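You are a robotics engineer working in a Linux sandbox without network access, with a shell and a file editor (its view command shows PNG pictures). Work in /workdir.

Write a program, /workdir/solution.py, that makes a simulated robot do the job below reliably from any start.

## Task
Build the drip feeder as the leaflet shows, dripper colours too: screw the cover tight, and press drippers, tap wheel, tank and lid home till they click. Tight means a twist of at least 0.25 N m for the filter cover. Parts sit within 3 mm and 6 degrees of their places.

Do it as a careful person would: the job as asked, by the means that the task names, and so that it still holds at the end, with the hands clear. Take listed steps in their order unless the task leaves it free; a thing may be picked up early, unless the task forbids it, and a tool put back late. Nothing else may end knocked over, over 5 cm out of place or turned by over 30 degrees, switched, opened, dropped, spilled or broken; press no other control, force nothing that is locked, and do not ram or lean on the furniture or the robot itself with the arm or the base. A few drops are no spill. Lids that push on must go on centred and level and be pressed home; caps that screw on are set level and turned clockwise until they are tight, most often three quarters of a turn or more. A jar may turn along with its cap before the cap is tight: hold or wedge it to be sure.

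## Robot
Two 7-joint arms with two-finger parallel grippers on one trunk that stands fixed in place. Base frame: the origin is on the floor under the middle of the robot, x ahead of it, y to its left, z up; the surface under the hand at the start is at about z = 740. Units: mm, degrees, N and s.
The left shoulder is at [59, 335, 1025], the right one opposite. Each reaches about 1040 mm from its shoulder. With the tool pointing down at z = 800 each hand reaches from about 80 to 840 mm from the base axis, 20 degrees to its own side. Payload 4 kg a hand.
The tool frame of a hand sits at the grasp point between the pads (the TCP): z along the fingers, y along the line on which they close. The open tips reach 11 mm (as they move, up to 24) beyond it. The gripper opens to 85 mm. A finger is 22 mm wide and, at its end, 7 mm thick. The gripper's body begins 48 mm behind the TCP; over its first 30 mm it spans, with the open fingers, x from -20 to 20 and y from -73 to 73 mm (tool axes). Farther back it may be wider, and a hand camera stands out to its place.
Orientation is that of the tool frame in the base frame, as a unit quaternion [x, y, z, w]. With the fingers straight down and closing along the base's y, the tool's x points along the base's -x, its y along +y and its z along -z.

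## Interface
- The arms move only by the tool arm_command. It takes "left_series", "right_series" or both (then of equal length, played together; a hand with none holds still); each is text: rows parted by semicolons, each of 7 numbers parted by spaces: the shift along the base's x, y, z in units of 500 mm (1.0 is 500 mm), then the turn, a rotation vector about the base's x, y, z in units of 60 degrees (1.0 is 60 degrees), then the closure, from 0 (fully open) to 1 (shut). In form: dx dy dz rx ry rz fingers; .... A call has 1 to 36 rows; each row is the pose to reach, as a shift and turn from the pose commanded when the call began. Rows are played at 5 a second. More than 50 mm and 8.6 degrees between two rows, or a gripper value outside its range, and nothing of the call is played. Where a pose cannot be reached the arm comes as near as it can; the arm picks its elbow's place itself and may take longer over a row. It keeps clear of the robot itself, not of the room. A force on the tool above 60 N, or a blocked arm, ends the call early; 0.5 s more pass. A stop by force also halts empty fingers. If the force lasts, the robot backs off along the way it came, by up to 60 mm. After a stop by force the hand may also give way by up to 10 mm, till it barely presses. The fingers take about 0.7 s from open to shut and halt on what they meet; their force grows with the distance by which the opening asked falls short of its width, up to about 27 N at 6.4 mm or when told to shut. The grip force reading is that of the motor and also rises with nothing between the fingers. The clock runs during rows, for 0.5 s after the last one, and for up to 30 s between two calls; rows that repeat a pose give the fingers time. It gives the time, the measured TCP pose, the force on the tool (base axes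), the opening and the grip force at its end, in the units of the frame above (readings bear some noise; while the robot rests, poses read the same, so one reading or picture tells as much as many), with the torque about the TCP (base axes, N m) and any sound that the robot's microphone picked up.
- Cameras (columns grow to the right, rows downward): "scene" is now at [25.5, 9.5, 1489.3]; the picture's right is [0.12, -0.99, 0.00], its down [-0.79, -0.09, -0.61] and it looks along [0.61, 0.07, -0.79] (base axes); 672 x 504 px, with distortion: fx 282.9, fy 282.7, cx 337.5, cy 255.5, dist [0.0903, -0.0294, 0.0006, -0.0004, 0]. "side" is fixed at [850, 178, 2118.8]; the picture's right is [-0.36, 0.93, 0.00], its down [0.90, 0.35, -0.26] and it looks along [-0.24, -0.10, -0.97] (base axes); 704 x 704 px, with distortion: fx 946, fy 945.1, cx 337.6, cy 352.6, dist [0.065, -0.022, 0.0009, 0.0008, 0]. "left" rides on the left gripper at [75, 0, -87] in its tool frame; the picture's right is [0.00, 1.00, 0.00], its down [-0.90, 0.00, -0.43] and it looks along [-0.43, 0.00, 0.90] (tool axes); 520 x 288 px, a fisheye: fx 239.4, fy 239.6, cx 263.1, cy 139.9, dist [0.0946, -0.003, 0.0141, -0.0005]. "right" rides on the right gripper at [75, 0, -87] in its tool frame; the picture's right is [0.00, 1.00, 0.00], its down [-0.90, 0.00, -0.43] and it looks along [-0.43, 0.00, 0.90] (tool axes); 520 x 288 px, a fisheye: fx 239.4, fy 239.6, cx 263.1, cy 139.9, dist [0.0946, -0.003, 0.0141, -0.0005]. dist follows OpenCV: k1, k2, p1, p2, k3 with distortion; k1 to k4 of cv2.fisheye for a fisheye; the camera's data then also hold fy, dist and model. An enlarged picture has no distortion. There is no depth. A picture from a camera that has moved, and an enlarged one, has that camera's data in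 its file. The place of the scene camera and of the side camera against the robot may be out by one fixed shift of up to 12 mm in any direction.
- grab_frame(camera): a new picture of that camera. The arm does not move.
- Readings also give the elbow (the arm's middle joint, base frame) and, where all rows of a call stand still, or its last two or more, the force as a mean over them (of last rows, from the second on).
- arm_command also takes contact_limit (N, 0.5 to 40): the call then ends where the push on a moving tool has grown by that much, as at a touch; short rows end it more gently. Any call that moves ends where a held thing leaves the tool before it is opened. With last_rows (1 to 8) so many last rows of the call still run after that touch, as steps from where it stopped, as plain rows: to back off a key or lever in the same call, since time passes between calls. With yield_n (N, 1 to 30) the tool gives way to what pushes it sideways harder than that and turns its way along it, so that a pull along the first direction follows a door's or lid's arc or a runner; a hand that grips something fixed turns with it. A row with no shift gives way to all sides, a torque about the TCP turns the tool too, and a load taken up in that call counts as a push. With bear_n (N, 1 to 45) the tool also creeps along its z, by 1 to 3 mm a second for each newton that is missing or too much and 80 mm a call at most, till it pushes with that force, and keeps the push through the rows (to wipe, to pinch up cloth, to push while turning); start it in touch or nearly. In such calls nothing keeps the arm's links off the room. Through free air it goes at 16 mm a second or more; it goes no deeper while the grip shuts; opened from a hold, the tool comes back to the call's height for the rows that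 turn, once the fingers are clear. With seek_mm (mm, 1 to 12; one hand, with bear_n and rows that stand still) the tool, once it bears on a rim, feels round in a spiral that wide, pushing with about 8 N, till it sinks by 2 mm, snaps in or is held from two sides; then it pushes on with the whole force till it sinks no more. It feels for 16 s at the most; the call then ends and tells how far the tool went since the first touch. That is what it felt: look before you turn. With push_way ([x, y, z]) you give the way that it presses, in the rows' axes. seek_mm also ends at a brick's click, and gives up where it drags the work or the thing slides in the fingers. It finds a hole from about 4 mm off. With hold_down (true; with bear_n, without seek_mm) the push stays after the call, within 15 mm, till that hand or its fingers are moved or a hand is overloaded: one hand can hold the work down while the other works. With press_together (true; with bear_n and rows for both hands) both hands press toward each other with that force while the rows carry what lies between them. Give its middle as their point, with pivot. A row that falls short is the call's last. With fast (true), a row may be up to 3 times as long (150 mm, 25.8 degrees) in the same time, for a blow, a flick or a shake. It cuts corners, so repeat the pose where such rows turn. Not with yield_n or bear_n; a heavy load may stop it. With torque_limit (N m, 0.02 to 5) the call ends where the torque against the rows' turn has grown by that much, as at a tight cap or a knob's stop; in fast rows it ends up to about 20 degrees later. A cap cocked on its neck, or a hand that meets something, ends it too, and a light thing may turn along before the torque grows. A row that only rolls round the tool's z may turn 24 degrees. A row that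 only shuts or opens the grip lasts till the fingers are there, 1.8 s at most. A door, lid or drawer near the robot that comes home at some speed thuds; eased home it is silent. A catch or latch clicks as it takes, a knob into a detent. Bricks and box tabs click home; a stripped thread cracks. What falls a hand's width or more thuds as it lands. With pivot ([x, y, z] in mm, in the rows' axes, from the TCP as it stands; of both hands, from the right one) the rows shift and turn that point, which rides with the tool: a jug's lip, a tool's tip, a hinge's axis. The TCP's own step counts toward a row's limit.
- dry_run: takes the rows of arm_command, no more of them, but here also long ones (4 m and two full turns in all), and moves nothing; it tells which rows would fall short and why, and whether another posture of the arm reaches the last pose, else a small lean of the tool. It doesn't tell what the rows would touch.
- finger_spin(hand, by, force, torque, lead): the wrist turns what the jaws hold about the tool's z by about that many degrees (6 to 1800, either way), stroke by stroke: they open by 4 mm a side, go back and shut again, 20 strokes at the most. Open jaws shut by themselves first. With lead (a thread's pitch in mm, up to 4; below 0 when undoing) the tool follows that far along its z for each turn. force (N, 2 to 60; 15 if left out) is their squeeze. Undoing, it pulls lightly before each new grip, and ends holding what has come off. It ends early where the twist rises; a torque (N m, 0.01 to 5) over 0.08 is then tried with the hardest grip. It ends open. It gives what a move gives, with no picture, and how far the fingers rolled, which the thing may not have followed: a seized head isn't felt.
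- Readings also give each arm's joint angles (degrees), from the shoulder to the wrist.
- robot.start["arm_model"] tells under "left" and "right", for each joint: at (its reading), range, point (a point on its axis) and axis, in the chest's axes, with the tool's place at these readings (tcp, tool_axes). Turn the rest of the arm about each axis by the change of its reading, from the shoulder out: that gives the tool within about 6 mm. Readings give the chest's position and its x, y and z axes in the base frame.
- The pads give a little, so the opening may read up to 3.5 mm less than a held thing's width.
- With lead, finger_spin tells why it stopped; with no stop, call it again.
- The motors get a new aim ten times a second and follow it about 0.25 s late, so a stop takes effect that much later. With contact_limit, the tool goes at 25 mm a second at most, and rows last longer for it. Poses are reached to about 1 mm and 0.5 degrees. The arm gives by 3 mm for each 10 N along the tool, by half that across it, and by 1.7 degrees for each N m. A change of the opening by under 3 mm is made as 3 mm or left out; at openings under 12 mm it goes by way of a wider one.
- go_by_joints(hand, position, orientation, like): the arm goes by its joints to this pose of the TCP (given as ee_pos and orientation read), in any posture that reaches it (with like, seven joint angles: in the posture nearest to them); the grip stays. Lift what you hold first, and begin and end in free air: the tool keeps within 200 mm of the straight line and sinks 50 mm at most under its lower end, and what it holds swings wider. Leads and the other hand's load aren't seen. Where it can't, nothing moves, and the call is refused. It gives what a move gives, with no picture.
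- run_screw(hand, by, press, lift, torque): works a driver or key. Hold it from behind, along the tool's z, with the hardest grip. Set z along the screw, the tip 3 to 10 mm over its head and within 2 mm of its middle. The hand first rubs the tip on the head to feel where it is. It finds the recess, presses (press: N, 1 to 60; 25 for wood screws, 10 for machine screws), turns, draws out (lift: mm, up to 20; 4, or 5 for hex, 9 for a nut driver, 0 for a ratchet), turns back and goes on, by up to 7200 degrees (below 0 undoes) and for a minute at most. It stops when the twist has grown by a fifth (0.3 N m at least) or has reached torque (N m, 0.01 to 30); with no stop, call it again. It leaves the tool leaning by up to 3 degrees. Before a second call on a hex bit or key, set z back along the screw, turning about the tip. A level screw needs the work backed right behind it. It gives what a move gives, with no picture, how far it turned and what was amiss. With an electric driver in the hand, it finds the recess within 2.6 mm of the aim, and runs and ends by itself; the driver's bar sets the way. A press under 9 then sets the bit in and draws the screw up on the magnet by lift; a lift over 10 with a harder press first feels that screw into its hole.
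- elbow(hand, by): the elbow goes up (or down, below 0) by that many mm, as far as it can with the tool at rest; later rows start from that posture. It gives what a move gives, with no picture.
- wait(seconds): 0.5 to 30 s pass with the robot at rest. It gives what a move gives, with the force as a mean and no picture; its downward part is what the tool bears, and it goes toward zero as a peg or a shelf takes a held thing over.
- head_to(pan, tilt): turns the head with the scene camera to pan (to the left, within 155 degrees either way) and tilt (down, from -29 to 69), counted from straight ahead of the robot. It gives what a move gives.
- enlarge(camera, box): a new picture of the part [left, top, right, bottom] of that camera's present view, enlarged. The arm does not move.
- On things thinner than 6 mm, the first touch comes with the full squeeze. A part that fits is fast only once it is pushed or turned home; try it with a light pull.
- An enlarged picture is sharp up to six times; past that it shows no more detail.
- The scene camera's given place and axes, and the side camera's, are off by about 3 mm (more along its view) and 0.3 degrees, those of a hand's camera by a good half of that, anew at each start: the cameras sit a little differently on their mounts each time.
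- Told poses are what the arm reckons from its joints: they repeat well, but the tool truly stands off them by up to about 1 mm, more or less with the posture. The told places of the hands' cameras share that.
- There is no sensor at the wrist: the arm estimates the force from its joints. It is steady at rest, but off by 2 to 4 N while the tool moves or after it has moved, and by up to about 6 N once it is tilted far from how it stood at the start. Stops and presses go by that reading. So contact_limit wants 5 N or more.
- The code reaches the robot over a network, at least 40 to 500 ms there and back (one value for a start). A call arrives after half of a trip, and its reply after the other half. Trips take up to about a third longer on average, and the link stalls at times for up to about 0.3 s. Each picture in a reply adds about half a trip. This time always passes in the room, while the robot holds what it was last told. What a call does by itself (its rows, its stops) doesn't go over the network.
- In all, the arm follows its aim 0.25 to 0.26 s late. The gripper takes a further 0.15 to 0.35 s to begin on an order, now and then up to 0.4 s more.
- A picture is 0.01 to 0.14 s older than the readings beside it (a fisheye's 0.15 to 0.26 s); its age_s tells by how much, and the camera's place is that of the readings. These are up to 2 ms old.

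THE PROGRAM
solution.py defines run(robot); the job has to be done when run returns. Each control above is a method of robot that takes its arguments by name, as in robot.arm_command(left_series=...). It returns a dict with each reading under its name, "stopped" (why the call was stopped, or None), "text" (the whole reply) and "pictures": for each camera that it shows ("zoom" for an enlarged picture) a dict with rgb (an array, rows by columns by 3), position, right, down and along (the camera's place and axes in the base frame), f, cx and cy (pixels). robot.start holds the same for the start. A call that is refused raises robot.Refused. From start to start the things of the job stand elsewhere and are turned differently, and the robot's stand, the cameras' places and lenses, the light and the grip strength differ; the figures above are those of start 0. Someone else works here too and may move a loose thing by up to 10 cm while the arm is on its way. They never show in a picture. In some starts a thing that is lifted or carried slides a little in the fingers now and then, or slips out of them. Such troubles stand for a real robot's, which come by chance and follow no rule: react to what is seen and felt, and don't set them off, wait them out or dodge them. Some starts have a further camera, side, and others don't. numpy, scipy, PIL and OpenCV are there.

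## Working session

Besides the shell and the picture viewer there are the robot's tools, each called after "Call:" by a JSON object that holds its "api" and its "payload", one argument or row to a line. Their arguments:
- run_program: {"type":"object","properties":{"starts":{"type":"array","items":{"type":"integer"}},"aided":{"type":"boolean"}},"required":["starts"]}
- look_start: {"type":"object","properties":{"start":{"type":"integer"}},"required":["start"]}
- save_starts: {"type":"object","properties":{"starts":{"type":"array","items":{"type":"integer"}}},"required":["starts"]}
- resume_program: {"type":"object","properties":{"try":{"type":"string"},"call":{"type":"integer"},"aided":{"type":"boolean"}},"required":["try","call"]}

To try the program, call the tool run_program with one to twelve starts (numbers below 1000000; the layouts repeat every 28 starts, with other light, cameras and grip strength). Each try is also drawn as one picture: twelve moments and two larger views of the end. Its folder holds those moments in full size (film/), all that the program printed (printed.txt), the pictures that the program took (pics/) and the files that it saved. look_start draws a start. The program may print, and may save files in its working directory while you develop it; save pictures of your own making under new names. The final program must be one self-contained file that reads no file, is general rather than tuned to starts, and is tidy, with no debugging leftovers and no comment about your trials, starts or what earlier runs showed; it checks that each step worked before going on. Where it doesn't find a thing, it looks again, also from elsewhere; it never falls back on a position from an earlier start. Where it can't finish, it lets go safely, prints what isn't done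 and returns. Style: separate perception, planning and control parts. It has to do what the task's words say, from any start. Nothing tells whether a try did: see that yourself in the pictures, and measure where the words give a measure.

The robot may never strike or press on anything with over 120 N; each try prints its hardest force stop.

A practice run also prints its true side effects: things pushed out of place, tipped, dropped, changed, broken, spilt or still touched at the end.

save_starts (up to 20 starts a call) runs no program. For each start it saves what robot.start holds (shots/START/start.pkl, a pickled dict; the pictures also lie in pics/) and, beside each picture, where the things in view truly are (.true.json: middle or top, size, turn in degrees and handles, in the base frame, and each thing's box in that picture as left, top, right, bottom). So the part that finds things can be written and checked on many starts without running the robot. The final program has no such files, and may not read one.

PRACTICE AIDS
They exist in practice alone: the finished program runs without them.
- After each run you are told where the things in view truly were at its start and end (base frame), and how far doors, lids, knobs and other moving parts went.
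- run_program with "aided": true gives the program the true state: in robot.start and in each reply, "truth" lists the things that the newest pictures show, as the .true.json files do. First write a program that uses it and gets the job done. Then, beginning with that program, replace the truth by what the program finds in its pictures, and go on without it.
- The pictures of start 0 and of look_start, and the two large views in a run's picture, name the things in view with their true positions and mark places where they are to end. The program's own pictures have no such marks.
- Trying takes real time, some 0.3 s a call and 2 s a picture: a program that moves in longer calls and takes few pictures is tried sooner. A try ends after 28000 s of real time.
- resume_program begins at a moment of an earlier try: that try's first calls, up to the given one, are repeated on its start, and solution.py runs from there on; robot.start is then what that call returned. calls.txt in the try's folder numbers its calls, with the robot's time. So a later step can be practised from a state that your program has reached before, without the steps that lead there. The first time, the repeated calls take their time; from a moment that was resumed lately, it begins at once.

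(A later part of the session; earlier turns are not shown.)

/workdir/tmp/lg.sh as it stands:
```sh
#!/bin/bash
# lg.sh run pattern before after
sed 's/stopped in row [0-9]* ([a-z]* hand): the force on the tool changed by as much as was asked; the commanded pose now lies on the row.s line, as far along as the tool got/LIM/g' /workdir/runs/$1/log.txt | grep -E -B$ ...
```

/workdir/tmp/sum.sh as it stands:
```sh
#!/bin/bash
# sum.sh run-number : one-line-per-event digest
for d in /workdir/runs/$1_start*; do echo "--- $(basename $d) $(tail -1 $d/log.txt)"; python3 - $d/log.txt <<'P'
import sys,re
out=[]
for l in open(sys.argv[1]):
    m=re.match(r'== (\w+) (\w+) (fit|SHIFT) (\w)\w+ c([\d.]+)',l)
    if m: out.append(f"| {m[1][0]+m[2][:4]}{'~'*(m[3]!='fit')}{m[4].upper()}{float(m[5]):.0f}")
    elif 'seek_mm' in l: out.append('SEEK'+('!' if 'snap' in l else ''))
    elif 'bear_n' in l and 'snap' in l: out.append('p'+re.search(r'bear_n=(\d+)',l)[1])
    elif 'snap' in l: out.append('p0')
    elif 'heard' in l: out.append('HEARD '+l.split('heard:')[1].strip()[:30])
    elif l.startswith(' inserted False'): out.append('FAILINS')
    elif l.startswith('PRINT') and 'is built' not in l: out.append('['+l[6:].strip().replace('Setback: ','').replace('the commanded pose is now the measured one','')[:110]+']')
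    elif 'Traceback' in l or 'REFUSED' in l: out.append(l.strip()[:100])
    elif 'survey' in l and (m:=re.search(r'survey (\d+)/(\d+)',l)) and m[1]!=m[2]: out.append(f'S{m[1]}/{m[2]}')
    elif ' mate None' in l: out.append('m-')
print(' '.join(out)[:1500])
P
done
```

```bash
cd /workdir && tmp/sum.sh 018; grep -v '^  #' runs/018_start12/log.txt | head -40; cat tmp/sim_out0.txt
```

```text
--- 018_start1 END cpu 111.01 t 831.2 calls 411
| bdripL4 p18 | rdripR5 p18 | gdripR5 p18 | rdripR8 p18 | gdrip~L2 | gdripL4 p18 | bdrip~R1 | bdripL4 p12 | twheeR1 [the fingers missed the tap wheel.] | twheeR0 p12 | fscreL3 | osealL4 | fcoveL0 | ftankL2 p25 | tlidR2 SEEK p12
--- 018_start10 END cpu 99.01 t 830.8 calls 418
| bdripR2 p12 | rdripL4 p18 | rdripL5 p18 | gdripR6 p18 | bdrip~R1 | bdripL4 p18 | gdrip~R2 | gdripL4 p18 | twheeR1 p12 | fscreR3 | osealR3 | fcoveL1 | ftankL1 [the feed tank is not to be made out in the fingers.] | ftankL2 SEEK p25 | tlidL2 SEEK p18
--- 018_start11 END cpu 276.58 t 1558.1 calls 730
| rdripR5 p18 | gdripR6 p18 | rdripL7 p12 | bdripR8 | bdripR8 p12 | bdrip~L1 | bdripL4 p18 | gdrip~R2 | gdripL5 [the left hand finds no clear way.] | gdripL5 [the left hand finds no clear way.] | gdripL6 p18 | twheeR1 [the right arm was stopped in row 15 (right hand): the held thing left the tool; .] | twheeR2 | twhee~L7 | twheeR1 SEEK FAILINS SEEK FAILINS SEEK FAILINS [the tap wheel does not go home.] | twheeL1 SEEK FAILINS SEEK FAILINS SEEK FAILINS [the tap wheel does not go home.] | twheeL1 [the left arm was stopped in row 1 (left hand): the held thing left the tool; .] | twheeR2 p12 | fscreL3 | osealL3 | fcoveL0 [the filter cover does not come to rest over its place.] | fcoveL1 | ftankL2 p25 | tlidL2 p18
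--- 018_start12 END cpu 135.66 t 236.9 calls 264
[the right hand finds no clear way.] [the right hand finds no clear way.] [the right hand finds no clear way.] [the right hand finds no clear way.] [the right hand finds no clear way.] [the right hand finds no clear way.] [the right hand finds no clear way.] [the right hand finds no clear way.] [the right hand finds no clear way.] [the right hand finds no clear way.] [the right hand finds no clear way.] [the right hand finds no clear way.] [the right hand finds no clear way.] [the right hand finds no clear way.] [the right hand finds no clear way.] [the right hand finds no clear way.] [Not done: all of the feeder.]
--- 018_start15 END cpu 142.37 t 1028.8 calls 487
| gdripL4 p18 | rdripR4 p18 | bdripR5 [the blue dripper is not in the fingers.] | bdripR4 | bdripR4 [the blue dripper has slid too far in the fingers.] | bdripR4 p18 | bdripR5 p18 | gdrip~R1 | gdripL4 p18 | rdrip~R1 | rdripL4 [the left hand finds no clear way.] | rdripL5 p18 | twheeR2 p12 | fscreL4 | osealR3 | fcoveR0 | ftankR3 p25 | tlidR2 p12
--- 018_start17 END cpu 186.29 t 1012.7 calls 617
| bdripL5 p12 | bdripR5 p18 | rdripR5 SEEK p18 | gdripR6 HEARD thud stopped in row 32 (right  [the right arm was stopped in row 32 (right hand): the held thing left the tool; .] | gdripR7 p18 | gdrip~R1 | gdripL4 [the left hand finds no clear way.] | gdripL5 [the left hand finds no clear way.] | gdripL6 p18 | rdrip~L4 | rdripR5 [the red dripper does not come to rest over its place.] | rdripR4 p18 | twheeR1 p12 | fscreL3 | osealL3 | fcoveL0 | ftankL2 [the feed tank is not where it was.] S1/2 | ftankL2 [the feed tank is not where it was.] S1/2 | ftankL3 p25 | tlidL2 p12
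--- 018_start18 END cpu 172.62 t 937.4 calls 428
| rdripR1 p18 | rdripR4 p18 | gdripL5 p18 | bdripR7 [the fingers missed the blue dripper.] | bdripL5 SEEK p18 | bdrip~R1 | bdripR4 p18 | gdrip~L4 | gdripR4 p18 | twheeR1 p12 | fscreL3 | osealL22 | oseal~L17 | osealL16 | oseal~L20 [the fingers missed the orange seal.] | osealR3 | fcoveR0 | ftankL2 p25 | tlidL2 p18
--- 018_start2 END cpu 113.34 t 751.5 calls 389
| bdripR4 p12 | rdripR4 p12 | gdripR6 SEEK p12 | rdripR6 p12 | bdrip~R3 | bdripL4 p18 | gdrip~L4 | gdripR4 p12 | twheeR0 p12 | fscreR3 | osealL3 | fcoveL1 | ftankL2 [the feed tank is not to be made out in the fingers.] | ftankL2 SEEK p18 | tlidL2 p18
--- 018_start3 END cpu 123.78 t 908.2 calls 392
| gdripR4 [the fingers missed the green dripper.] | gdripL4 p18 | bdripR4 p18 | bdripR4 p12 | rdripR5 p18 | gdrip~R4 | gdripL4 p18 | rdrip~R4 | rdripL5 p18 | twheeR2 p12 | fscreR3 | osealL3 | fcoveL1 | ftankL2 p25 | tlidL2 SEEK!
--- 018_start5 END cpu 147.94 t 948.0 calls 483
| gdripR4 p18 | bdripR5 p18 | bdripR5 p18 | rdrip~R1 | rdripR4 p18 | gdrip~R2 | gdripR4 p18 | rdrip~R3 | rdripL6 [the left hand finds no clear way.] | rdripR6 p18 | twheeR1 [the fingers missed the tap wheel.] | twheeR0 p12 | fscreR6 | osealR3 | fcoveR0 | ftank~L3 | ftankL2 p25 | tlidL2 p12
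--- 018_start6 END cpu 193.4 t 985.0 calls 557
| bdripL4 p18 | rdripR4 p12 | gdrip~R1 | gdripR4 p18 | gdrip~R2 | gdripL5 p18 | bdrip~R1 | bdripL4 p18 | rdrip~R2 | rdripL4 [the left hand finds no clear way.] | rdripL5 [the left hand finds no clear way.] | rdripR6 SEEK p12 | twheeR1 p0 | fscreL3 | osealL7 | oseal~L10 | osealL11 | osealL16 | osealL4 [the orange seal is not where it was.] | osealL3 | fcoveL0 | ftankL2 p25 | tlidL2 p18
--- 018_start9 END cpu 74.36 t 673.4 calls 352
| bdripL4 p18 | rdripR4 p12 | gdripL4 p18 | rdripR4 p18 | gdripR6 p12 | bdripR7 p18 | twheeR1 p12 | fscreL3 | osealL3 | fcoveL0 | ftankL2 p18 | tlidL2 p12
  WAYPOINTS
  WAYPOINTS
fixtures 0.7 0.79 0.74 [[280.0, 832.0], [280.0, -676.0], [1068.0, -676.0], [1068.0, 832.0]]
  WAYPOINTS
PRINT Setback: the right hand finds no clear way.
fixtures 0.72 0.78 0.72 [[280.0, 832.0], [280.0, -676.0], [1068.0, -676.0], [1068.0, 832.0]]
  WAYPOINTS
PRINT Setback: the right hand finds no clear way.
fixtures 0.73 0.79 0.76 [[280.0, 832.0], [280.0, -676.0], [1068.0, -676.0], [1068.0, 832.0]]
  WAYPOINTS
PRINT Setback: the right hand finds no clear way.
fixtures 0.72 0.79 0.72 [[280.0, 832.0], [280.0, -676.0], [1068.0, -676.0], [1068.0, 832.0]]
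  WAYPOINTS
PRINT Setback: the right hand finds no clear way.
fixtures 0.72 0.79 0.71 [[280.0, 832.0], [280.0, -676.0], [1068.0, -676.0], [1068.0, 832.0]]
  WAYPOINTS
PRINT Setback: the right hand finds no clear way.
fixtures 0.73 0.79 0.74 [[280.0, 832.0], [280.0, -676.0], [1068.0, -676.0], [1068.0, 832.0]]
  WAYPOINTS
PRINT Setback: the right hand finds no clear way.
fixtures 0.72 0.79 0.71 [[280.0, -676.0], [1068.0, -676.0], [1068.0, 832.0], [280.0, 832.0]]
  WAYPOINTS
PRINT Setback: the right hand finds no clear way.
fixtures 0.71 0.79 0.73 [[280.0, 832.0], [280.0, -676.0], [1068.0, -676.0], [1068.0, 832.0]]
  WAYPOINTS
PRINT Setback: the right hand finds no clear way.
fixtures 0.72 0.78 0.73 [[280.0, -676.0], [1068.0, -676.0], [1068.0, 832.0], [280.0, 832.0]]
  WAYPOINTS
PRINT Setback: the right hand finds no clear way.
fixtures 0.72 0.79 0.72 [[280.0, 832.0], [280.0, -676.0], [1068.0, -676.0], [1068.0, 832.0]]
  WAYPOINTS
PRINT Setback: the right hand finds no clear way.
fixtures 0.71 0.78 0.76 [[280.0, 832.0], [280.0, -676.0], [1068.0, -676.0], [1068.0, 832.0]]
  WAYPOINTS
PRINT Setback: the right hand finds no clear way.
fixtures 0.72 0.79 0.73 [[280.0, -676.0], [1068.0, -676.0], [1068.0, 832.0], [280.0, 832.0]]
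  WAYPOINTS
PRINT Setback: the right hand finds no clear way.
fixtures 0.73 0.79 0.74 [[280.0, 832.0], [280.0, -676.0], [1068.0, -676.0], [1068.0, 832.0]]
  WAYPOINTS
 1 46s rows 1463 red drR4 red drR5 blue dL6 green R5 (via) green L6 blue d~R2 blue dL4 tap whR1 filterL3 orangeL3 filterL0 feed tL3 tank lL2 (via)
 0 65s rows 1437 red drR5 green R6 green R6 red dr~R1 red drL4 blue d~R1 blue dL5 blue d~L4 blue dL4 tap whR1 filterL3 orangeL3 filterL0 feed tL2 tank lL2
 2 60s rows 1422 blue dR5 green R5 red drR5 red dr~R2 red drR5 blue d~L2 blue dL4 green ~L4 green R4 tap whR1 filterL3 orangeL3 filterL1 feed tL2 tank lL2 (via)
 3 50s rows 1442 blue dL4 blue dL4 green L4 red drR5 green ~R1 green L4 red dr~R4 red drR7 (via) tap whR2 (via) filterR3 orangeR3 filterL1 feed tL2 tank lL2
 5 37s rows 1399 blue dL4 blue dL4 green R5 red drR5 red dr~R3 red drR5 green ~R3 green R4 tap whR1 filterR6 orangeR3 filterR1 feed t~L3 feed tL2 tank lL2
 4 45s rows 1525 green R1 red drR4 blue dR5 (via) red drR5 (via) green ~R3 (via) green R4 (via) blue d~R3 blue dR6 tap whR1 filterL3 orangeL3 filterL1 feed tL3 tank lL2
 7 30s rows 1270 red drL4 green R5 green R6 blue dR5 red drR8 (via) blue d~R3 blue dR4 tap whR3 filterR3 orangeR3 filterR1 feed tL3 tank lL2
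 6 33s rows 1273 red drR4 blue dR4 blue dR5 red drR6 green ~R1 green R4 green ~R1 green R6 tap whR1 filterL3 orangeL3 filterL1 feed tL3 tank lL2
 9 26s rows 1205 red drR4 red drR4 green R5 blue dR5 (via) blue dR7 green R7 tap whR1 filterL3 orangeL3 filterL0 feed tL2 tank lR2
 8 49s rows 1510 red drR5 green R6 (via) green R7 blue d~L1 blue dR4 red dr~R3 red drR5 blue d~L4 blue dR4 tap whR1 filterL3 orangeL3 filterL0 feed tL3 tank lL2 (via)
10 44s rows 1369 blue dR1 red drR6 red drR5 green ~R1 green L4 blue d~R1 blue dR4 green ~R1 green L4 tap whR1 filterR3 orangeR3 filterR0 feed tL2 tank lL2
11 45s rows 1448 red drR4 green L5 red drR6 blue d~R2 blue dR5 blue d~L1 blue dR4 green ~R1 green L5 tap whR1 filterL3 orangeL3 filterL0 feed tL2 tank lL2
12 41s rows 1282 blue dR1 red drR4 green L5 red drR5 green R6 blue d~L4 blue dR4 tap whR1 filterL3 orangeL3 filterL0 feed tL2 tank lL2
13 54s rows 1543 green R4 blue dR5 red drR8 red dr~R1 red drL5 green ~R3 green R6 (via) blue d~R1 blue dR7 tap whR1 filterL3 (via) orangeL3 filterL0 feed tL2 tank lL2
14 40s rows 1366 green R4 red drR4 red drR5 blue d~R3 blue dR4 blue d~R3 blue dR4 green ~R4 green R5 tap whR1 filterL3 orangeL4 filterL1 feed t~L4 feed tL2 tank lL2
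15 36s rows 1285 green L5 red drL4 blue dR5 blue dR5 red dr~R1 red drR5 green ~R1 green R4 tap whR2 filterL3 orangeL3 filterL1 feed tL2 tank lL2
16 53s rows 1509 blue dR1 red drR4 (via) green L5 blue d~L2 blue dL4 red dr~L2 red drL4 green ~R2 green L5 tap whR1 filterL3 orangeL5 filterL1 feed tL2 tank lL2 (via) tank lL2 (via)
17 41s rows 1348 green L4 blue dR5 (via) blue dR4 red drR6 green ~R1 green R4 red dr~R3 red drL4 tap whR1 filterL3 orangeL3 filterL1 feed tL3 tank lL2
18 30s rows 1372 red drR1 red drR4 green R5 blue dL5 blue d~R1 blue dR4 green ~R4 green L4 tap whR1 filterL3 orangeL3 filterL1 feed tL2 tank lL2 (via)
20 37s rows 1391 blue dR1 green R4 green R5 blue dR6 red drL6 red dr~R2 red drR5 (via) tap whR1 (via) filterL3 (via) orangeL3 filterL1 feed tL2 tank lL2 (via) (via)
19 56s rows 1381 red drR4 green R4 red drR5 green R8 (via) blue d~R1 blue dR5 green R8 (via) green ~R1 green R4 blue d~R2 blue dR4 tap whR1 filterL3 orangeL3 filterL1 feed tL2 tank lL2
21 37s rows 1543 red drR4 green L6 blue dR7 red dr~R1 red drL4 blue d~R2 blue dR4 green ~L4 green R4 tap whR1 filterL6 orangeR6 filterL0 feed tL2 tank lL2
22 37s rows 1370 red drL4 red drR4 blue dR5 green R5 (via) blue d~R2 blue dR5 green ~R1 green L4 tap whR1 filterR3 orangeL3 filterL1 feed tL2 tank lL2 (via)
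24 36s rows 1410 green L4 green R4 blue dR5 (via) red drR6 red dr~R1 red drL4 blue d~R2 blue dR4 tap whR1 filterL4 orangeL3 filterL1 feed tL2 tank lR2 (via)
23 63s rows 1478 red drL4 blue dR7 red dr~R1 red drR4 green ~R1 green L4 green ~L2 green L4 blue d~L4 blue dR4 tap whR1 filterL3 orangeL3 filterL0 feed tL3 tank lL2
25 31s rows 1309 red drL4 blue dR4 red drR5 green R6 blue dR8 (via) (via) green ~R1 green R4 tap whR1 filterL3 orangeR5 filterL1 feed tL2 tank lL2 (via)
26 38s rows 1366 green L5 red drR5 blue dR5 blue dR5 green ~R2 green R4 red dr~R4 red drR6 tap whR1 filterL3 (via) orangeL3 filterL0 feed tL3 tank lL2
27 35s rows 1413 blue dR1 green R5 green R6 red drR6 blue d~L1 blue dR4 red dr~R2 red drL4 tap whR1 filterL7 orangeL3 filterL1 feed tL2 tank lL1
```

```bash
cd /workdir && cat src/d_kinematics.py src/e1_paths.py; head -30 runs/018_start12/log.txt | cut -c1-220
```

```text
# ----------------------------------------------------------------------------------------
# Planning: arm kinematics
# ----------------------------------------------------------------------------------------

class ArmModel:
    """Forward and inverse kinematics of one 7-joint arm (roll and pitch joints by turns)."""

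    SWIVELS = np.arange(-10.0, 81.0, 15.0)   # elbow, outward from straight up
    BEST_SWIVEL = 30.0

    def __init__(self, model, chest):
        self.at = np.array(model["at"], float)
        self.limits = np.array(model["range"], float)
        self.points = chest.to_world(model["point"])
        self.axes = unit(np.array(model["axis"], float) @ chest.R.T)
        tool = Rotation.from_matrix(chest.R @ np.array(model["tool_axes"]).T).as_matrix()
        self.tool = Frame(chest.to_world(model["tcp"]), tool)
        tcp, axes, points, directions = (a[0] for a in self.forward(np.zeros((1, 7))))
        self.signs = np.sign(directions[:, 1] + directions[:, 2])
        self.zero_axes = axes
        self.shoulder = vec(*points[0, :2], points[1, 2])
        self.upper, self.fore = points[3, 2] - points[1, 2], points[5, 2] - points[3, 2]
        self.hand = tcp[2] - points[5, 2]
        self.side = np.sign(self.shoulder[1])

    def forward(self, joints):
        """TCP, tool axes, joint points and joint axes for a stack of postures."""
        R = np.tile(np.eye(3), (len(joints), 1, 1))
        shift = np.zeros((len(joints), 3))
        points, directions = [], []
        for i in range(7):
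            points.append(R @ self.points[i] + shift)
            directions.append(R @ self.axes[i])
            R = R @ turn(self.axes[i], joints[:, i] - self.at[i])
            shift = points[-1] - R @ self.points[i]
        return R @ self.tool.p + shift, R @ self.tool.R, np.stack(points, 1), np.stack(directions, 1)

    def pose(self, joints):
        p, R, _, _ = self.forward(joints[None])
        return Frame(p[0], R[0])

    def postures(self, p, R):
        """Closed-form postures [pose, choice, joint] and their costs (infinite if out of range)."""
        span = (p - self.hand * R[:, :, 2] - self.shoulder)[:, None]
        length = norm(span)[..., None]
        along = span / length
        outward = self.side * unit(cross(UP, along))
        upward = self.side * cross(along, outward)
        reach = (self.upper ** 2 - self.fore ** 2 + length ** 2) / (2 * length)
        radius = np.sqrt(np.maximum(self.upper ** 2 - reach ** 2, 1e-6))
        swivel = np.radians(self.SWIVELS)[None, :, None]
        elbow = reach * along + radius * (np.cos(swivel) * upward + np.sin(swivel) * outward)

        def roll_pitch(direction):
            roll = np.degrees(np.arctan2(direction[..., 1], direction[..., 0])).ravel()
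            pitch = angle_between(direction, UP).ravel()
            return roll, pitch, turn(UP, roll) @ turn(Y, pitch)

        q1, q2, shoulder = roll_pitch(elbow)
        q3, q4, bend = roll_pitch(np.einsum("nji,nj->ni", shoulder, (span - elbow).reshape(-1, 3)))
        wanted = np.repeat(R @ self.zero_axes.T, len(self.SWIVELS), 0)
        rest = (shoulder @ bend).transpose(0, 2, 1) @ wanted
        q5, q6, wrist = roll_pitch(rest[:, :, 2])
        last = wrist.transpose(0, 2, 1) @ rest
        q7 = np.degrees(np.arctan2(last[:, 1, 0], last[:, 0, 0]))
        plain = np.stack([q1, q2, q3, q4, q5, q6, q7], -1).reshape(len(p), -1, 7)
        flipped = plain * vec(1, 1, 1, 1, 1, -1, 1) + vec(0, 0, 0, 0, 180, 0, 180)
        joints = (np.concatenate([plain, flipped], 1) * self.signs + 180) % 360 - 180
        costs = self.cost(joints, np.tile(self.SWIVELS, 2))
        return joints, np.where(length[..., 0] < self.upper + self.fore - 6, costs, np.inf)

    def swivel(self, joints):
        _, _, _, elbow, _, wrist, _ = self.forward(joints[None])[2][0] - self.shoulder
        outward = self.side * unit(cross(UP, wrist))
        return np.degrees(np.arctan2(elbow @ outward, self.side * elbow @ cross(unit(wrist), outward)))

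    def cost(self, joints, swivel):
        """Grows near joint limits, an upright upper arm, a straight wrist and an odd elbow."""
        margin = np.minimum(joints - self.limits[:, 0], self.limits[:, 1] - joints)
        cost = 2 * (np.clip(1 - margin / 30, 0, 1) ** 2).sum(-1)
        cost += 2 * np.clip(1 - np.abs(joints[..., [1, 5]]) / 30, 0, 1).sum(-1)
        cost += ((swivel - self.BEST_SWIVEL) / 45) ** 2 + 0.7 * (joints[..., 5] < 0)
        return np.where(margin.min(-1) > 7, cost, np.inf)

    def best_posture(self, frame, near):
        """The best posture for a pose, seen from the posture `near`, and its cost."""
        joints, costs = (a[0] for a in self.postures(frame.p[None], frame.R[None]))
        best = (costs + np.abs(joints - near).max(1) / 150).argmin()
        return joints[best], costs[best]

    def follow(self, joints, frame):
        """The posture next to `joints` that puts the tool at the frame, or None."""
        joints = joints.copy()
        for _ in range(25):
            p, R, points, directions = (a[0] for a in self.forward(joints[None]))
            error = np.r_[frame.p - p, 300 * np.radians(rotvec(frame.R @ R.T))]
            if norm(error) < 0.3:
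                inside = (joints > self.limits[:, 0] + 2) & (joints < self.limits[:, 1] - 2)
                return joints if inside.all() else None
            jacobian = np.hstack([cross(directions, p - points), 300 * directions]).T
            step = jacobian.T @ np.linalg.solve(jacobian @ jacobian.T + 30 * np.eye(6), error)
            joints += np.degrees(step) * min(1, 0.25 / max(np.abs(step).max(), 1e-9))
        return None


# ----------------------------------------------------------------------------------------
# Planning: free space and paths
# ----------------------------------------------------------------------------------------

ARCHES = np.array([(0, 0, 0), (0, 0, 30), (0, 0, 70), (-40, 0, 120), (-100, 0, 60), (-120, 0, 180)], float)
PATH_ROOM = 22.0   # the gap that a travelling hand keeps
BRISK, GENTLE = (46.0, 8.2), (18.0, 6.0)   # shift and turn from row to row, of an empty and of a loaded hand


def parking_place(side):
    return vec(380, 560 * side, 1000)


def obstacles(world, model, without=None):
    """The solids that this arm must keep off, the other, parked hand among them."""
    parked = Cylinder(parking_place(-model.side) + 200 * UP, UP, 220, 100)
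    return world.solids(without) + [parked]


def clearance(solids, p, R, spheres, cap=30.0):
    """Least gap (up to `cap`) between the solids and spheres carried by each of the tool poses."""
    points = (spheres[:, :3] @ R.transpose(0, 2, 1) + p[:, None]).reshape(-1, 3)
    radii = np.tile(spheres[:, 3], len(p))
    gaps = np.full(len(points), cap)
    low, high = (points - radii[:, None]).min(0) - cap, (points + radii[:, None]).max(0) + cap
    for solid in solids:
        if (solid.centre + solid.extent > low).all() and (solid.centre - solid.extent < high).all():
            near = np.flatnonzero(points[:, 2] - radii - cap < solid.centre[2] + solid.extent[2])
            gaps[near] = np.minimum(gaps[near], solid.distance(points[near]) - radii[near])
    return gaps.reshape(len(p), -1).min(1)


def shortfall(value, wanted):
    """0 when a clearance is as wanted, 1 when there is none."""
    return np.clip(1 - value / wanted, 0, None)


def part_spheres(part):
    """Spheres that enclose a part."""
    shape = part.shape
    heights = np.linspace(-1, 1, 5) * max(shape.half - shape.radius / 2, 0)
    return np.array([(*part.at(h), 1.15 * shape.radius) for h in heights])


def path_shares():
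    """Along a fine path: how much of the way is done, and how much of the arch is risen."""
    share = np.linspace(0, 1, 121)
    return share * share * (3 - 2 * share), np.sin(np.pi / 2 * np.clip(np.minimum(share, 1 - share) / 0.3, 0, 1))


def straight_path(start, goal, long_way):
    """Tool poses of a straight travel that rolls the short or the long way round."""
    swing = align(start.R[:, 2], goal.R[:, 2])
    twist = rotvec(start.R.T @ swing.T @ goal.R)[2]
    twist -= 360 * np.sign(twist) * long_way
    travel, _ = path_shares()
    return start.p + np.outer(travel, goal.p - start.p), turns(np.outer(travel, rotvec(swing))) @ start.R @ turn(UP, travel * twist)


def joint_path(model, joints, end, start, goal):
    """Tool poses of a travel on which all joints move evenly."""
    travel, _ = path_shares()
    p, R, _, _ = model.forward(joints + np.outer(travel, end - joints))
    p += np.outer(1 - travel, start.p - p[0]) + np.outer(travel, goal.p - p[-1])
    return p, turns(np.outer(1 - travel, rotvec(start.R @ R[0].T)) + np.outer(travel, rotvec(goal.R @ R[-1].T))) @ R


def space_rows(p, R, step, turn_step):
    """Pick from a fine path the poses that make rows of even length, gentler at both ends."""
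    length = np.r_[0, np.cumsum(np.maximum(norm(np.diff(p, axis=0)) / step, turn_between(R[1:], R[:-1]) / turn_step))]
    ease = min(0.4, length[-1] / 3)
    marks = np.r_[np.linspace(ease, length[-1] - ease, int(np.ceil(length[-1] - 2 * ease)) + 1), length[-1]]
    at = np.interp(marks, length, np.arange(len(p)))
    before = np.minimum(at.astype(int), len(p) - 2)
    return [Frame(p[i] + s * (p[i + 1] - p[i]), turns(s * rotvec(R[i + 1] @ R[i].T)) @ R[i])
            for i, s in zip(before, at - before)]


class PathPlanner:
    """Finds clear ways that an arm can follow; `spheres` stand for its hand and what that holds."""

    def __init__(self, model, solids, spheres, pace):
        self.model, self.solids, self.spheres, self.pace = model, solids, spheres, pace

    def gaps(self, p, R):
        return clearance(self.solids, p, R, self.spheres)

    def follow(self, joints, rows):
        """The posture in which the rows leave the arm, or None if it cannot follow them."""
        for row in rows:
            joints = self.model.follow(joints, row)
            if joints is None:
                break
        return joints

    def arched(self, joints, p, R):
        """The rows of the lowest arch of a path that is clear and can be followed, and the posture at its end."""
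        ends, tries = self.gaps(p[[0, -1]], R[[0, -1]]), 0
        for lift in ARCHES:
            raised = p + np.outer(path_shares()[1], lift)
            needed = np.minimum(ends[0] + norm(raised - p[0]) / 8, ends[1] + norm(raised - p[-1]) / 8) - 1
            if tries < 3 and (self.gaps(raised[::2], R[::2]) >= np.minimum(needed[::2], PATH_ROOM)).all():
                rows, tries = space_rows(raised, R, *self.pace), tries + 1
                posture = self.follow(joints, rows)
                if posture is not None:
                    return rows, posture
        return None, None

    def legs(self, joints, start, goal):
        """Direct ways into a fair posture as (rows, posture at the end), best first."""
        model, found = self.model, []
        end, fair = model.best_posture(goal, joints)
        for path in (straight_path(start, goal, False), straight_path(start, goal, True),
                     joint_path(model, joints, end, start, goal)):
            rows, posture = self.arched(joints, *path)
            excess = model.cost(posture, model.swivel(posture)) - min(fair, 6) if rows else np.inf
            if excess < 3.5:
                found.append((excess + len(rows) * self.pace[1] / 120, rows, posture))
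                if found[-1][0] < 2.2:
                    break
        return [leg[1:] for leg in sorted(found, key=lambda leg: leg[0])]

    def waypoints(self, start, goal):
        """Free poses to go by when there is no direct way: backed off from either end, then out in the open."""
        poses = [end.shifted(rise * UP - back * end.R[:, 2]) for back, rise in ((70, 30), (20, 110)) for end in (start, goal)]
        places = vec(500, 200 * self.model.side, 1020), vec(620, 380 * self.model.side, 1020)
        poses += [Frame(place, R) for place in places for R in (goal.R, start.R)]
        poses += [Frame(place, tool_axes(yaw, lean)) for lean in (0.0, 45.0, -45.0) for place in places
                  for yaw in (0.0, 90.0, 270.0, 180.0)]
        return [pose for pose in poses if self.gaps(pose.p[None], pose.R[None])[0] > 10]

    def routes(self, joints, start, goal):
        """The rows of ways to the goal, the direct ones first."""
        for rows, _ in self.legs(joints, start, goal):
            yield rows
        for waypoint in self.waypoints(start, goal):
            for first, posture in self.legs(joints, start, waypoint):
                for second, _ in self.legs(posture, waypoint, goal):
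                    yield first + second

    def way_out(self, joints, start):
        """The straight shift that best takes the hand clear of what it has let go."""
        shares, back = np.linspace(0.15, 1, 7), -start.R[:, 2]

        def merit(shift):
            gaps = self.gaps(start.p + np.outer(shares, shift), np.tile(start.R, (len(shares), 1, 1)))
            reachable = self.follow(joints, [start.shifted(shift * share) for share in shares[::3]]) is not None
            return 5 * min(gaps.min(), 3) + gaps[-1] + 30 * reachable

        inward = unit(self.model.shoulder - start.p)
        return max((60 * unit(way) for way in (back, back + UP, UP, UP + back + inward / 2, back + inward / 2)), key=merit)
  WAYPOINTS
  #2 t6 l 27 p [ 777.1  318.9 1344.2] F [ 0.7 -0.8  3. ] Tz 0.3 o 60.5 g 0.0
  #4 t12 l 22 p [ 507.5  629.6 1040.8] F [-2.3  0.   1.2] Tz -0.05 o 60.5 g 0.1
  #6 t14 l 7 p [380.3 559.4 999.6] F [-0.7  2.   0.6] Tz -0.13 o 60.5 g 0.0
  WAYPOINTS
  #9 t19 r 23 p [ 780.2 -267.5 1315.9] F [ 0.9 -1.5  2.2] Tz 0.71 o 60.5 g 0.1
  #11 t24 r 22 p [ 513.3 -627.9 1120.8] F [0.  0.1 0.5] Tz -0.13 o 60.5 g 0.1
  #13 t27 r 11 p [ 380.3 -560.1  999.1] F [-1.4 -0.1  0.5] Tz -0.03 o 60.5 g 0.0
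fixtures 0.7 0.79 0.74 [[280.0, 832.0], [280.0, -676.0], [1068.0, -676.0], [1068.0, 832.0]]
  WAYPOINTS
PRINT Setback: the right hand finds no clear way.
  #26 t40 l 5 p [380.6 560.4 999.3] F [-2.4  0.8  4.2] Tz -0.25 o 60.5 g 0.1
  #29 t42 r 5 p [ 380.2 -560.5 1000.1] F [-1.4  0.   0.3] Tz -0.04 o 60.5 g 0.1
fixtures 0.72 0.78 0.72 [[280.0, 832.0], [280.0, -676.0], [1068.0, -676.0], [1068.0, 832.0]]
  WAYPOINTS
PRINT Setback: the right hand finds no clear way.
  #42 t56 l 5 p [ 379.5  560.4 1000.5] F [-1.6  1.   1.6] Tz -0.17 o 60.5 g 0.1
  #45 t57 r 5 p [ 380.1 -559.4 1000.3] F [-1.  -0.3 -0.3] Tz -0.03 o 60.5 g 0.0
fixtures 0.73 0.79 0.76 [[280.0, 832.0], [280.0, -676.0], [1068.0, -676.0], [1068.0, 832.0]]
  WAYPOINTS
PRINT Setback: the right hand finds no clear way.
  #58 t69 l 5 p [ 379.5  559.4 1000.4] F [-2.7  1.9  1.9] Tz -0.1 o 60.5 g 0.1
  #61 t71 r 5 p [ 379.1 -560.5 1000.3] F [-1.1 -0.1 -0.4] Tz -0.06 o 60.5 g 0.0
fixtures 0.72 0.79 0.72 [[280.0, 832.0], [280.0, -676.0], [1068.0, -676.0], [1068.0, 832.0]]
  WAYPOINTS
PRINT Setback: the right hand finds no clear way.
  #74 t82 l 5 p [ 380.3  560.4 1000.1] F [-1.4  1.6  1.4] Tz -0.16 o 60.5 g 0.1
  #77 t84 r 5 p [ 380.2 -559.8  999.9] F [-0.8  0.3 -0.7] Tz -0.11 o 60.5 g 0.1
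fixtures 0.72 0.79 0.71 [[280.0, 832.0], [280.0, -676.0], [1068.0, -676.0], [1068.0, 832.0]]
  WAYPOINTS
```

```bash
cd /workdir && for s in 5 6 11 15 17; do echo "--- $s"; tmp/lg.sh 018_start$s 'no clear way' 7 0 260; done
```

```text
--- 5
  dry left hand would fall short: row 4, 5 (row 4: the arm would meet the other arm; short by 21.0 mm and 0.0 degrees; no clear posture reaches the last pose from here; it does with the tool turned by [-9.0, -8.0, -9.0] degrees about the base axes)
  dry left hand would fall short: row 5, 6 (row 5: the arm would meet the other arm; short by 21.0 mm and 0.0 degrees; no clear posture reaches the last pose from here; it does with the tool turned by [-9.0, -8.0, -9.0] degrees about the base axes)
  WAYPOINTS
  dry left hand would fall short: row 9, 10, 11 (row 9: the arm would meet the other arm; short by 17.0 mm and 0.0 degrees; no clear posture reaches the last pose from here; it does with the tool turned by [-9.0, -8.0, -9.0] degrees about the base axes)
  dry left hand would fall short: row 4, 5, 6, 7, 8, 9, 10 (row 4: the arm would meet the other arm; short by 16.0 mm and 0.0 degrees; no clear posture reaches the last pose from here; it does with the tool turned by [-9.0, -8.0, -9.0] degrees about the base a
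  dry left hand would fall short: row 9, 10, 11 (row 9: the arm would meet the other arm; short by 8.0 mm and 0.0 degrees; no clear posture reaches the last pose from here; it does with the tool turned by [-9.0, -8.0, -9.0] degrees about the base axes)
  #244 t415 l 36 p [ 429.4 -299.1  840.5] F [ 0.2  1.3 -0.7] Tz -0.12 o 36.4 g 0.1
PRINT Setback: the left hand finds no clear way.
--- 6
  dry left hand would fall short: row 10, 11 (row 10: the arm would meet the other arm; short by 5.0 mm and 0.0 degrees; no clear posture reaches the last pose from here; it does with the tool turned by [-10.0, 3.0, -11.0] degrees about the base axes)
  dry left hand would fall short: row 5, 6, 7, 8, 9, 10 (row 5: the arm would meet the other arm; short by 13.0 mm and 0.0 degrees; no clear posture reaches the last pose from here; it does with the tool turned by [-10.0, 3.0, -11.0] degrees about the base axe
  dry left hand would fall short: row 11 (row 11: the arm would meet the other arm; short by 20.0 mm and 0.0 degrees; no clear posture reaches the last pose from here; it does with the tool turned by [-10.0, 3.0, -11.0] degrees about the base axes)
  dry left hand would fall short: row 9, 10 (row 9: the arm would meet the other arm; short by 41.0 mm and 0.0 degrees; no clear posture reaches the last pose from here; it does with the tool turned by [-10.0, 3.0, -11.0] degrees about the base axes)
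  dry left hand would fall short: row 26 (row 26: the arm would meet the other arm; short by 14.0 mm and 0.0 degrees; no clear posture reaches the last pose from here; it does with the tool turned by [-10.0, 3.0, -11.0] degrees about the base axes)
  dry left hand would fall short: row 26 (row 26: the arm would meet the other arm; short by 14.0 mm and 0.0 degrees; no clear posture reaches the last pose from here; it does with the tool turned by [-10.0, 3.0, -11.0] degrees about the base axes)
  #303 t457 l 36 p [ 388.7 -369.5  819.3] F [ 3.4 -2.1  1.2] Tz 0.05 o 35.8 g 0.0
PRINT Setback: the left hand finds no clear way.
--
  dry left hand would fall short: row 26, 27, 28, 29, 30, 31 (row 26: the arm would meet the other arm; short by 21.0 mm and 2.0 degrees; no clear posture reaches the last pose from here; it does with the tool turned by [-8.0, 2.0, -12.0] degrees about the bas
  dry left hand would fall short: row 25, 26 (row 25: the arm would meet the other arm; short by 26.0 mm and 2.0 degrees; no clear posture reaches the last pose from here; it does with the tool turned by [-8.0, 2.0, -12.0] degrees about the base axes)
  dry left hand would fall short: row 32, 33 (row 32: the arm would meet the other arm; short by 14.0 mm and 1.0 degrees; no clear posture reaches the last pose from here; it does with the tool turned by [-8.0, 2.0, -12.0] degrees about the base axes)
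  dry left hand would fall short: row 29, 30 (row 29: the arm would meet the other arm; short by 33.0 mm and 0.0 degrees; no clear posture reaches the last pose from here; it does with the tool turned by [-8.0, 2.0, -12.0] degrees about the base axes)
  dry left hand would fall short: row 29, 30 (row 29: the arm would meet the other arm; short by 33.0 mm and 0.0 degrees; no clear posture reaches the last pose from here; it does with the tool turned by [-8.0, 2.0, -12.0] degrees about the base axes)
  dry left hand would fall short: row 28, 29 (row 28: the arm would meet the other arm; short by 33.0 mm and 0.0 degrees; no clear posture reaches the last pose from here; it does with the tool turned by [-8.0, 2.0, -12.0] degrees about the base axes)
  dry left hand would fall short: row 27, 28 (row 27: the arm would meet the other arm; short by 22.0 mm and 2.0 degrees; no clear posture reaches the last pose from here; it does with the tool turned by [-8.0, 2.0, -12.0] degrees about the base axes)
PRINT Setback: the left hand finds no clear way.
--- 11
  dry left hand would fall short: row 8, 9, 10 (row 8: the arm would meet the other arm; short by 12.0 mm and 0.0 degrees; no clear posture reaches the last pose from here; it does with the tool turned by [-10.0, 2.0, -11.0] degrees about the base axes)
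  dry left hand would fall short: row 4, 5, 6, 7, 8, 9 (row 4: the arm would meet the other arm; short by 41.0 mm and 0.0 degrees; no clear posture reaches the last pose from here; it does with the tool turned by [-10.0, 2.0, -11.0] degrees about the base axes
  dry left hand would fall short: row 9, 10 (row 9: the arm would meet the other arm; short by 39.0 mm and 0.0 degrees; no clear posture reaches the last pose from here; it does with the tool turned by [-10.0, 2.0, -11.0] degrees about the base axes)
  dry left hand would fall short: row 7, 8, 9 (row 7: the arm would meet the other arm; short by 14.0 mm and 0.0 degrees; no clear posture reaches the last pose from here; it does with the tool turned by [-10.0, 2.0, -11.0] degrees about the base axes)
  dry left hand would fall short: row 26, 27 (row 26: the arm would meet the other arm; short by 28.0 mm and 0.0 degrees; no clear posture reaches the last pose from here; it does with the tool turned by [-10.0, 2.0, -11.0] degrees about the base axes)
  dry left hand would fall short: row 26, 27 (row 26: the arm would meet the other arm; short by 27.0 mm and 0.0 degrees; no clear posture reaches the last pose from here; it does with the tool turned by [-10.0, 2.0, -11.0] degrees about the base axes)
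  #255 t473 l 36 p [ 389.  -319.9  829.1] F [-1.5 -0.4 -0.7] Tz 0.02 o 36.4 g 0.0
PRINT Setback: the left hand finds no clear way.
--
  dry left hand would fall short: row 24, 25 (row 24: the arm would meet the other arm; short by 47.0 mm and 4.0 degrees; no clear posture reaches the last pose from here; it does with the tool turned by [-8.0, 2.0, -12.0] degrees about the base axes)
  dry left hand would fall short: row 27, 28, 29 (row 27: the arm would meet the other arm; short by 11.0 mm and 0.0 degrees; no clear posture reaches the last pose from here; it does with the tool turned by [-8.0, 2.0, -12.0] degrees about the base axes)
  dry left hand would fall short: row 27, 28 (row 27: the arm would meet the other arm; short by 44.0 mm and 3.0 degrees; no clear posture reaches the last pose from here; it does with the tool turned by [-8.0, 2.0, -12.0] degrees about the base axes)
  dry left hand would fall short: row 24, 25 (row 24: the arm would meet the other arm; short by 47.0 mm and 4.0 degrees; no clear posture reaches the last pose from here; it does with the tool turned by [-8.0, 2.0, -12.0] degrees about the base axes)
  dry left hand would fall short: row 27, 28, 29 (row 27: the arm would meet the other arm; short by 5.0 mm and 1.0 degrees; no clear posture reaches the last pose from here; it does with the tool turned by [-8.0, 2.0, -12.0] degrees about the base axes)
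  dry left hand would fall short: row 26, 27, 28 (row 26: the arm would meet the other arm; short by 4.0 mm and 1.0 degrees; no clear posture reaches the last pose from here; it does with the tool turned by [-8.0, 2.0, -12.0] degrees about the base axes)
  dry left hand would fall short: row 27, 28 (row 27: the arm would meet the other arm; short by 44.0 mm and 3.0 degrees; no clear posture reaches the last pose from here; it does with the tool turned by [-8.0, 2.0, -12.0] degrees about the base axes)
PRINT Setback: the left hand finds no clear way.
--- 15
  dry left hand would fall short: row 20, 21, 22, 23 (row 20: the arm would meet the other arm; short by 4.0 mm and 0.0 degrees; no clear posture reaches the last pose from here; it does with the tool turned by [-22.0, 13.0, -15.0] degrees about the base axes)
  dry left hand would fall short: row 20, 21, 22, 23 (row 20: the arm would meet the other arm; short by 4.0 mm and 0.0 degrees; no clear posture reaches the last pose from here; it does with the tool turned by [-22.0, 13.0, -15.0] degrees about the base axes)
  dry left hand would fall short: row 20, 21, 22, 23 (row 20: the arm would meet the other arm; short by 4.0 mm and 0.0 degrees; no clear posture reaches the last pose from here; it does with the tool turned by [-22.0, 13.0, -15.0] degrees about the base axes)
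  dry left hand would fall short: row 20, 21, 22, 23 (row 20: the arm would meet the other arm; short by 4.0 mm and 0.0 degrees; no clear posture reaches the last pose from here; it does with the tool turned by [-22.0, 13.0, -15.0] degrees about the base axes)
  dry left hand would fall short: row 30, 31, 32 (row 30: the arm would meet the other arm; short by 38.0 mm and 0.0 degrees; no clear posture reaches the last pose from here; it does with the tool turned by [-22.0, 13.0, -15.0] degrees about the base axes)
  dry left hand would fall short: row 29, 30, 31 (row 29: the arm would meet the other arm; short by 40.0 mm and 0.0 degrees; no clear posture reaches the last pose from here; it does with the tool turned by [-22.0, 13.0, -15.0] degrees about the base axes)
  dry left hand would fall short: row 30, 31, 32 (row 30: the arm would meet the other arm; short by 40.0 mm and 0.0 degrees; no clear posture reaches the last pose from here; it does with the tool turned by [-22.0, 13.0, -15.0] degrees about the base axes)
PRINT Setback: the left hand finds no clear way.
--- 17
  dry left hand would fall short: row 7, 8, 9 (row 7: the arm would meet the other arm; short by 25.0 mm and 0.0 degrees; no clear posture reaches the last pose from here; it does with the tool turned by [-11.0, 0.0, -11.0] degrees about the base axes)
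  dry left hand would fall short: row 3, 4, 5, 6, 7, 8, 9 (row 3: the arm would meet the other arm; short by 21.0 mm and 0.0 degrees; no clear posture reaches the last pose from here; it does with the tool turned by [-11.0, 0.0, -11.0] degrees about the base a
  dry left hand would fall short: row 9, 10 (row 9: the arm would meet the other arm; short by 35.0 mm and 0.0 degrees; no clear posture reaches the last pose from here; it does with the tool turned by [-11.0, 0.0, -11.0] degrees about the base axes)
  dry left hand would fall short: row 5, 8, 9 (row 5: the arm would meet the other arm; short by 8.0 mm and 0.0 degrees; no clear posture reaches the last pose from here; it does with the tool turned by [-11.0, 0.0, -11.0] degrees about the base axes)
  dry left hand would fall short: row 26, 27 (row 26: the arm would meet the other arm; short by 26.0 mm and 0.0 degrees; no clear posture reaches the last pose from here; it does with the tool turned by [-11.0, 0.0, -11.0] degrees about the base axes)
  dry left hand would fall short: row 26, 27 (row 26: the arm would meet the other arm; short by 26.0 mm and 0.0 degrees; no clear posture reaches the last pose from here; it does with the tool turned by [-11.0, 0.0, -11.0] degrees about the base axes)
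  #258 t385 l 36 p [ 413.3 -246.4  842.2] F [-0.4  0.8 -0.2] Tz -0.16 o 36.0 g 0.1
PRINT Setback: the left hand finds no clear way.
--
  dry left hand would fall short: row 20, 21, 22, 23, 24, 25, 26 (row 20: the arm would meet the other arm; short by 33.0 mm and 2.0 degrees; no clear posture reaches the last pose from here; it does with the tool turned by [-6.0, 11.0, -9.0] degrees about the
  dry left hand would fall short: row 20, 21, 22, 23, 24, 25, 26 (row 20: the arm would meet the other arm; short by 33.0 mm and 2.0 degrees; no clear posture reaches the last pose from here; it does with the tool turned by [-6.0, 11.0, -9.0] degrees about the
  dry left hand would fall short: row 31, 32 (row 31: the arm would meet the other arm; short by 32.0 mm and 3.0 degrees; no clear posture reaches the last pose from here; it does with the tool turned by [-6.0, 11.0, -9.0] degrees about the base axes)
  dry left hand would fall short: row 26, 27, 28 (row 26: the arm would meet the other arm; short by 28.0 mm and 2.0 degrees; no clear posture reaches the last pose from here; it does with the tool turned by [-6.0, 11.0, -9.0] degrees about the base axes)
  dry left hand would fall short: row 25, 26, 27, 28, 29, 30 (row 25: the arm would meet the other arm; short by 24.0 mm and 2.0 degrees; no clear posture reaches the last pose from here; it does with the tool turned by [-6.0, 11.0, -9.0] degrees about the bas
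  dry left hand would fall short: row 20, 21, 22, 23, 24, 25, 26, 27, 28, 29, 30, 31, 32, 33, 34 (row 20: the arm would meet the other arm; short by 42.0 mm and 3.0 degrees; another posture of the arm reaches the last pose)
  dry left hand would fall short: row 20, 21, 22, 23, 24, 25 (row 20: the arm would meet the other arm; short by 42.0 mm and 3.0 degrees; no clear posture reaches the last pose from here; it does with the tool turned by [-6.0, 11.0, -9.0] degrees about the bas
PRINT Setback: the left hand finds no clear way.
```

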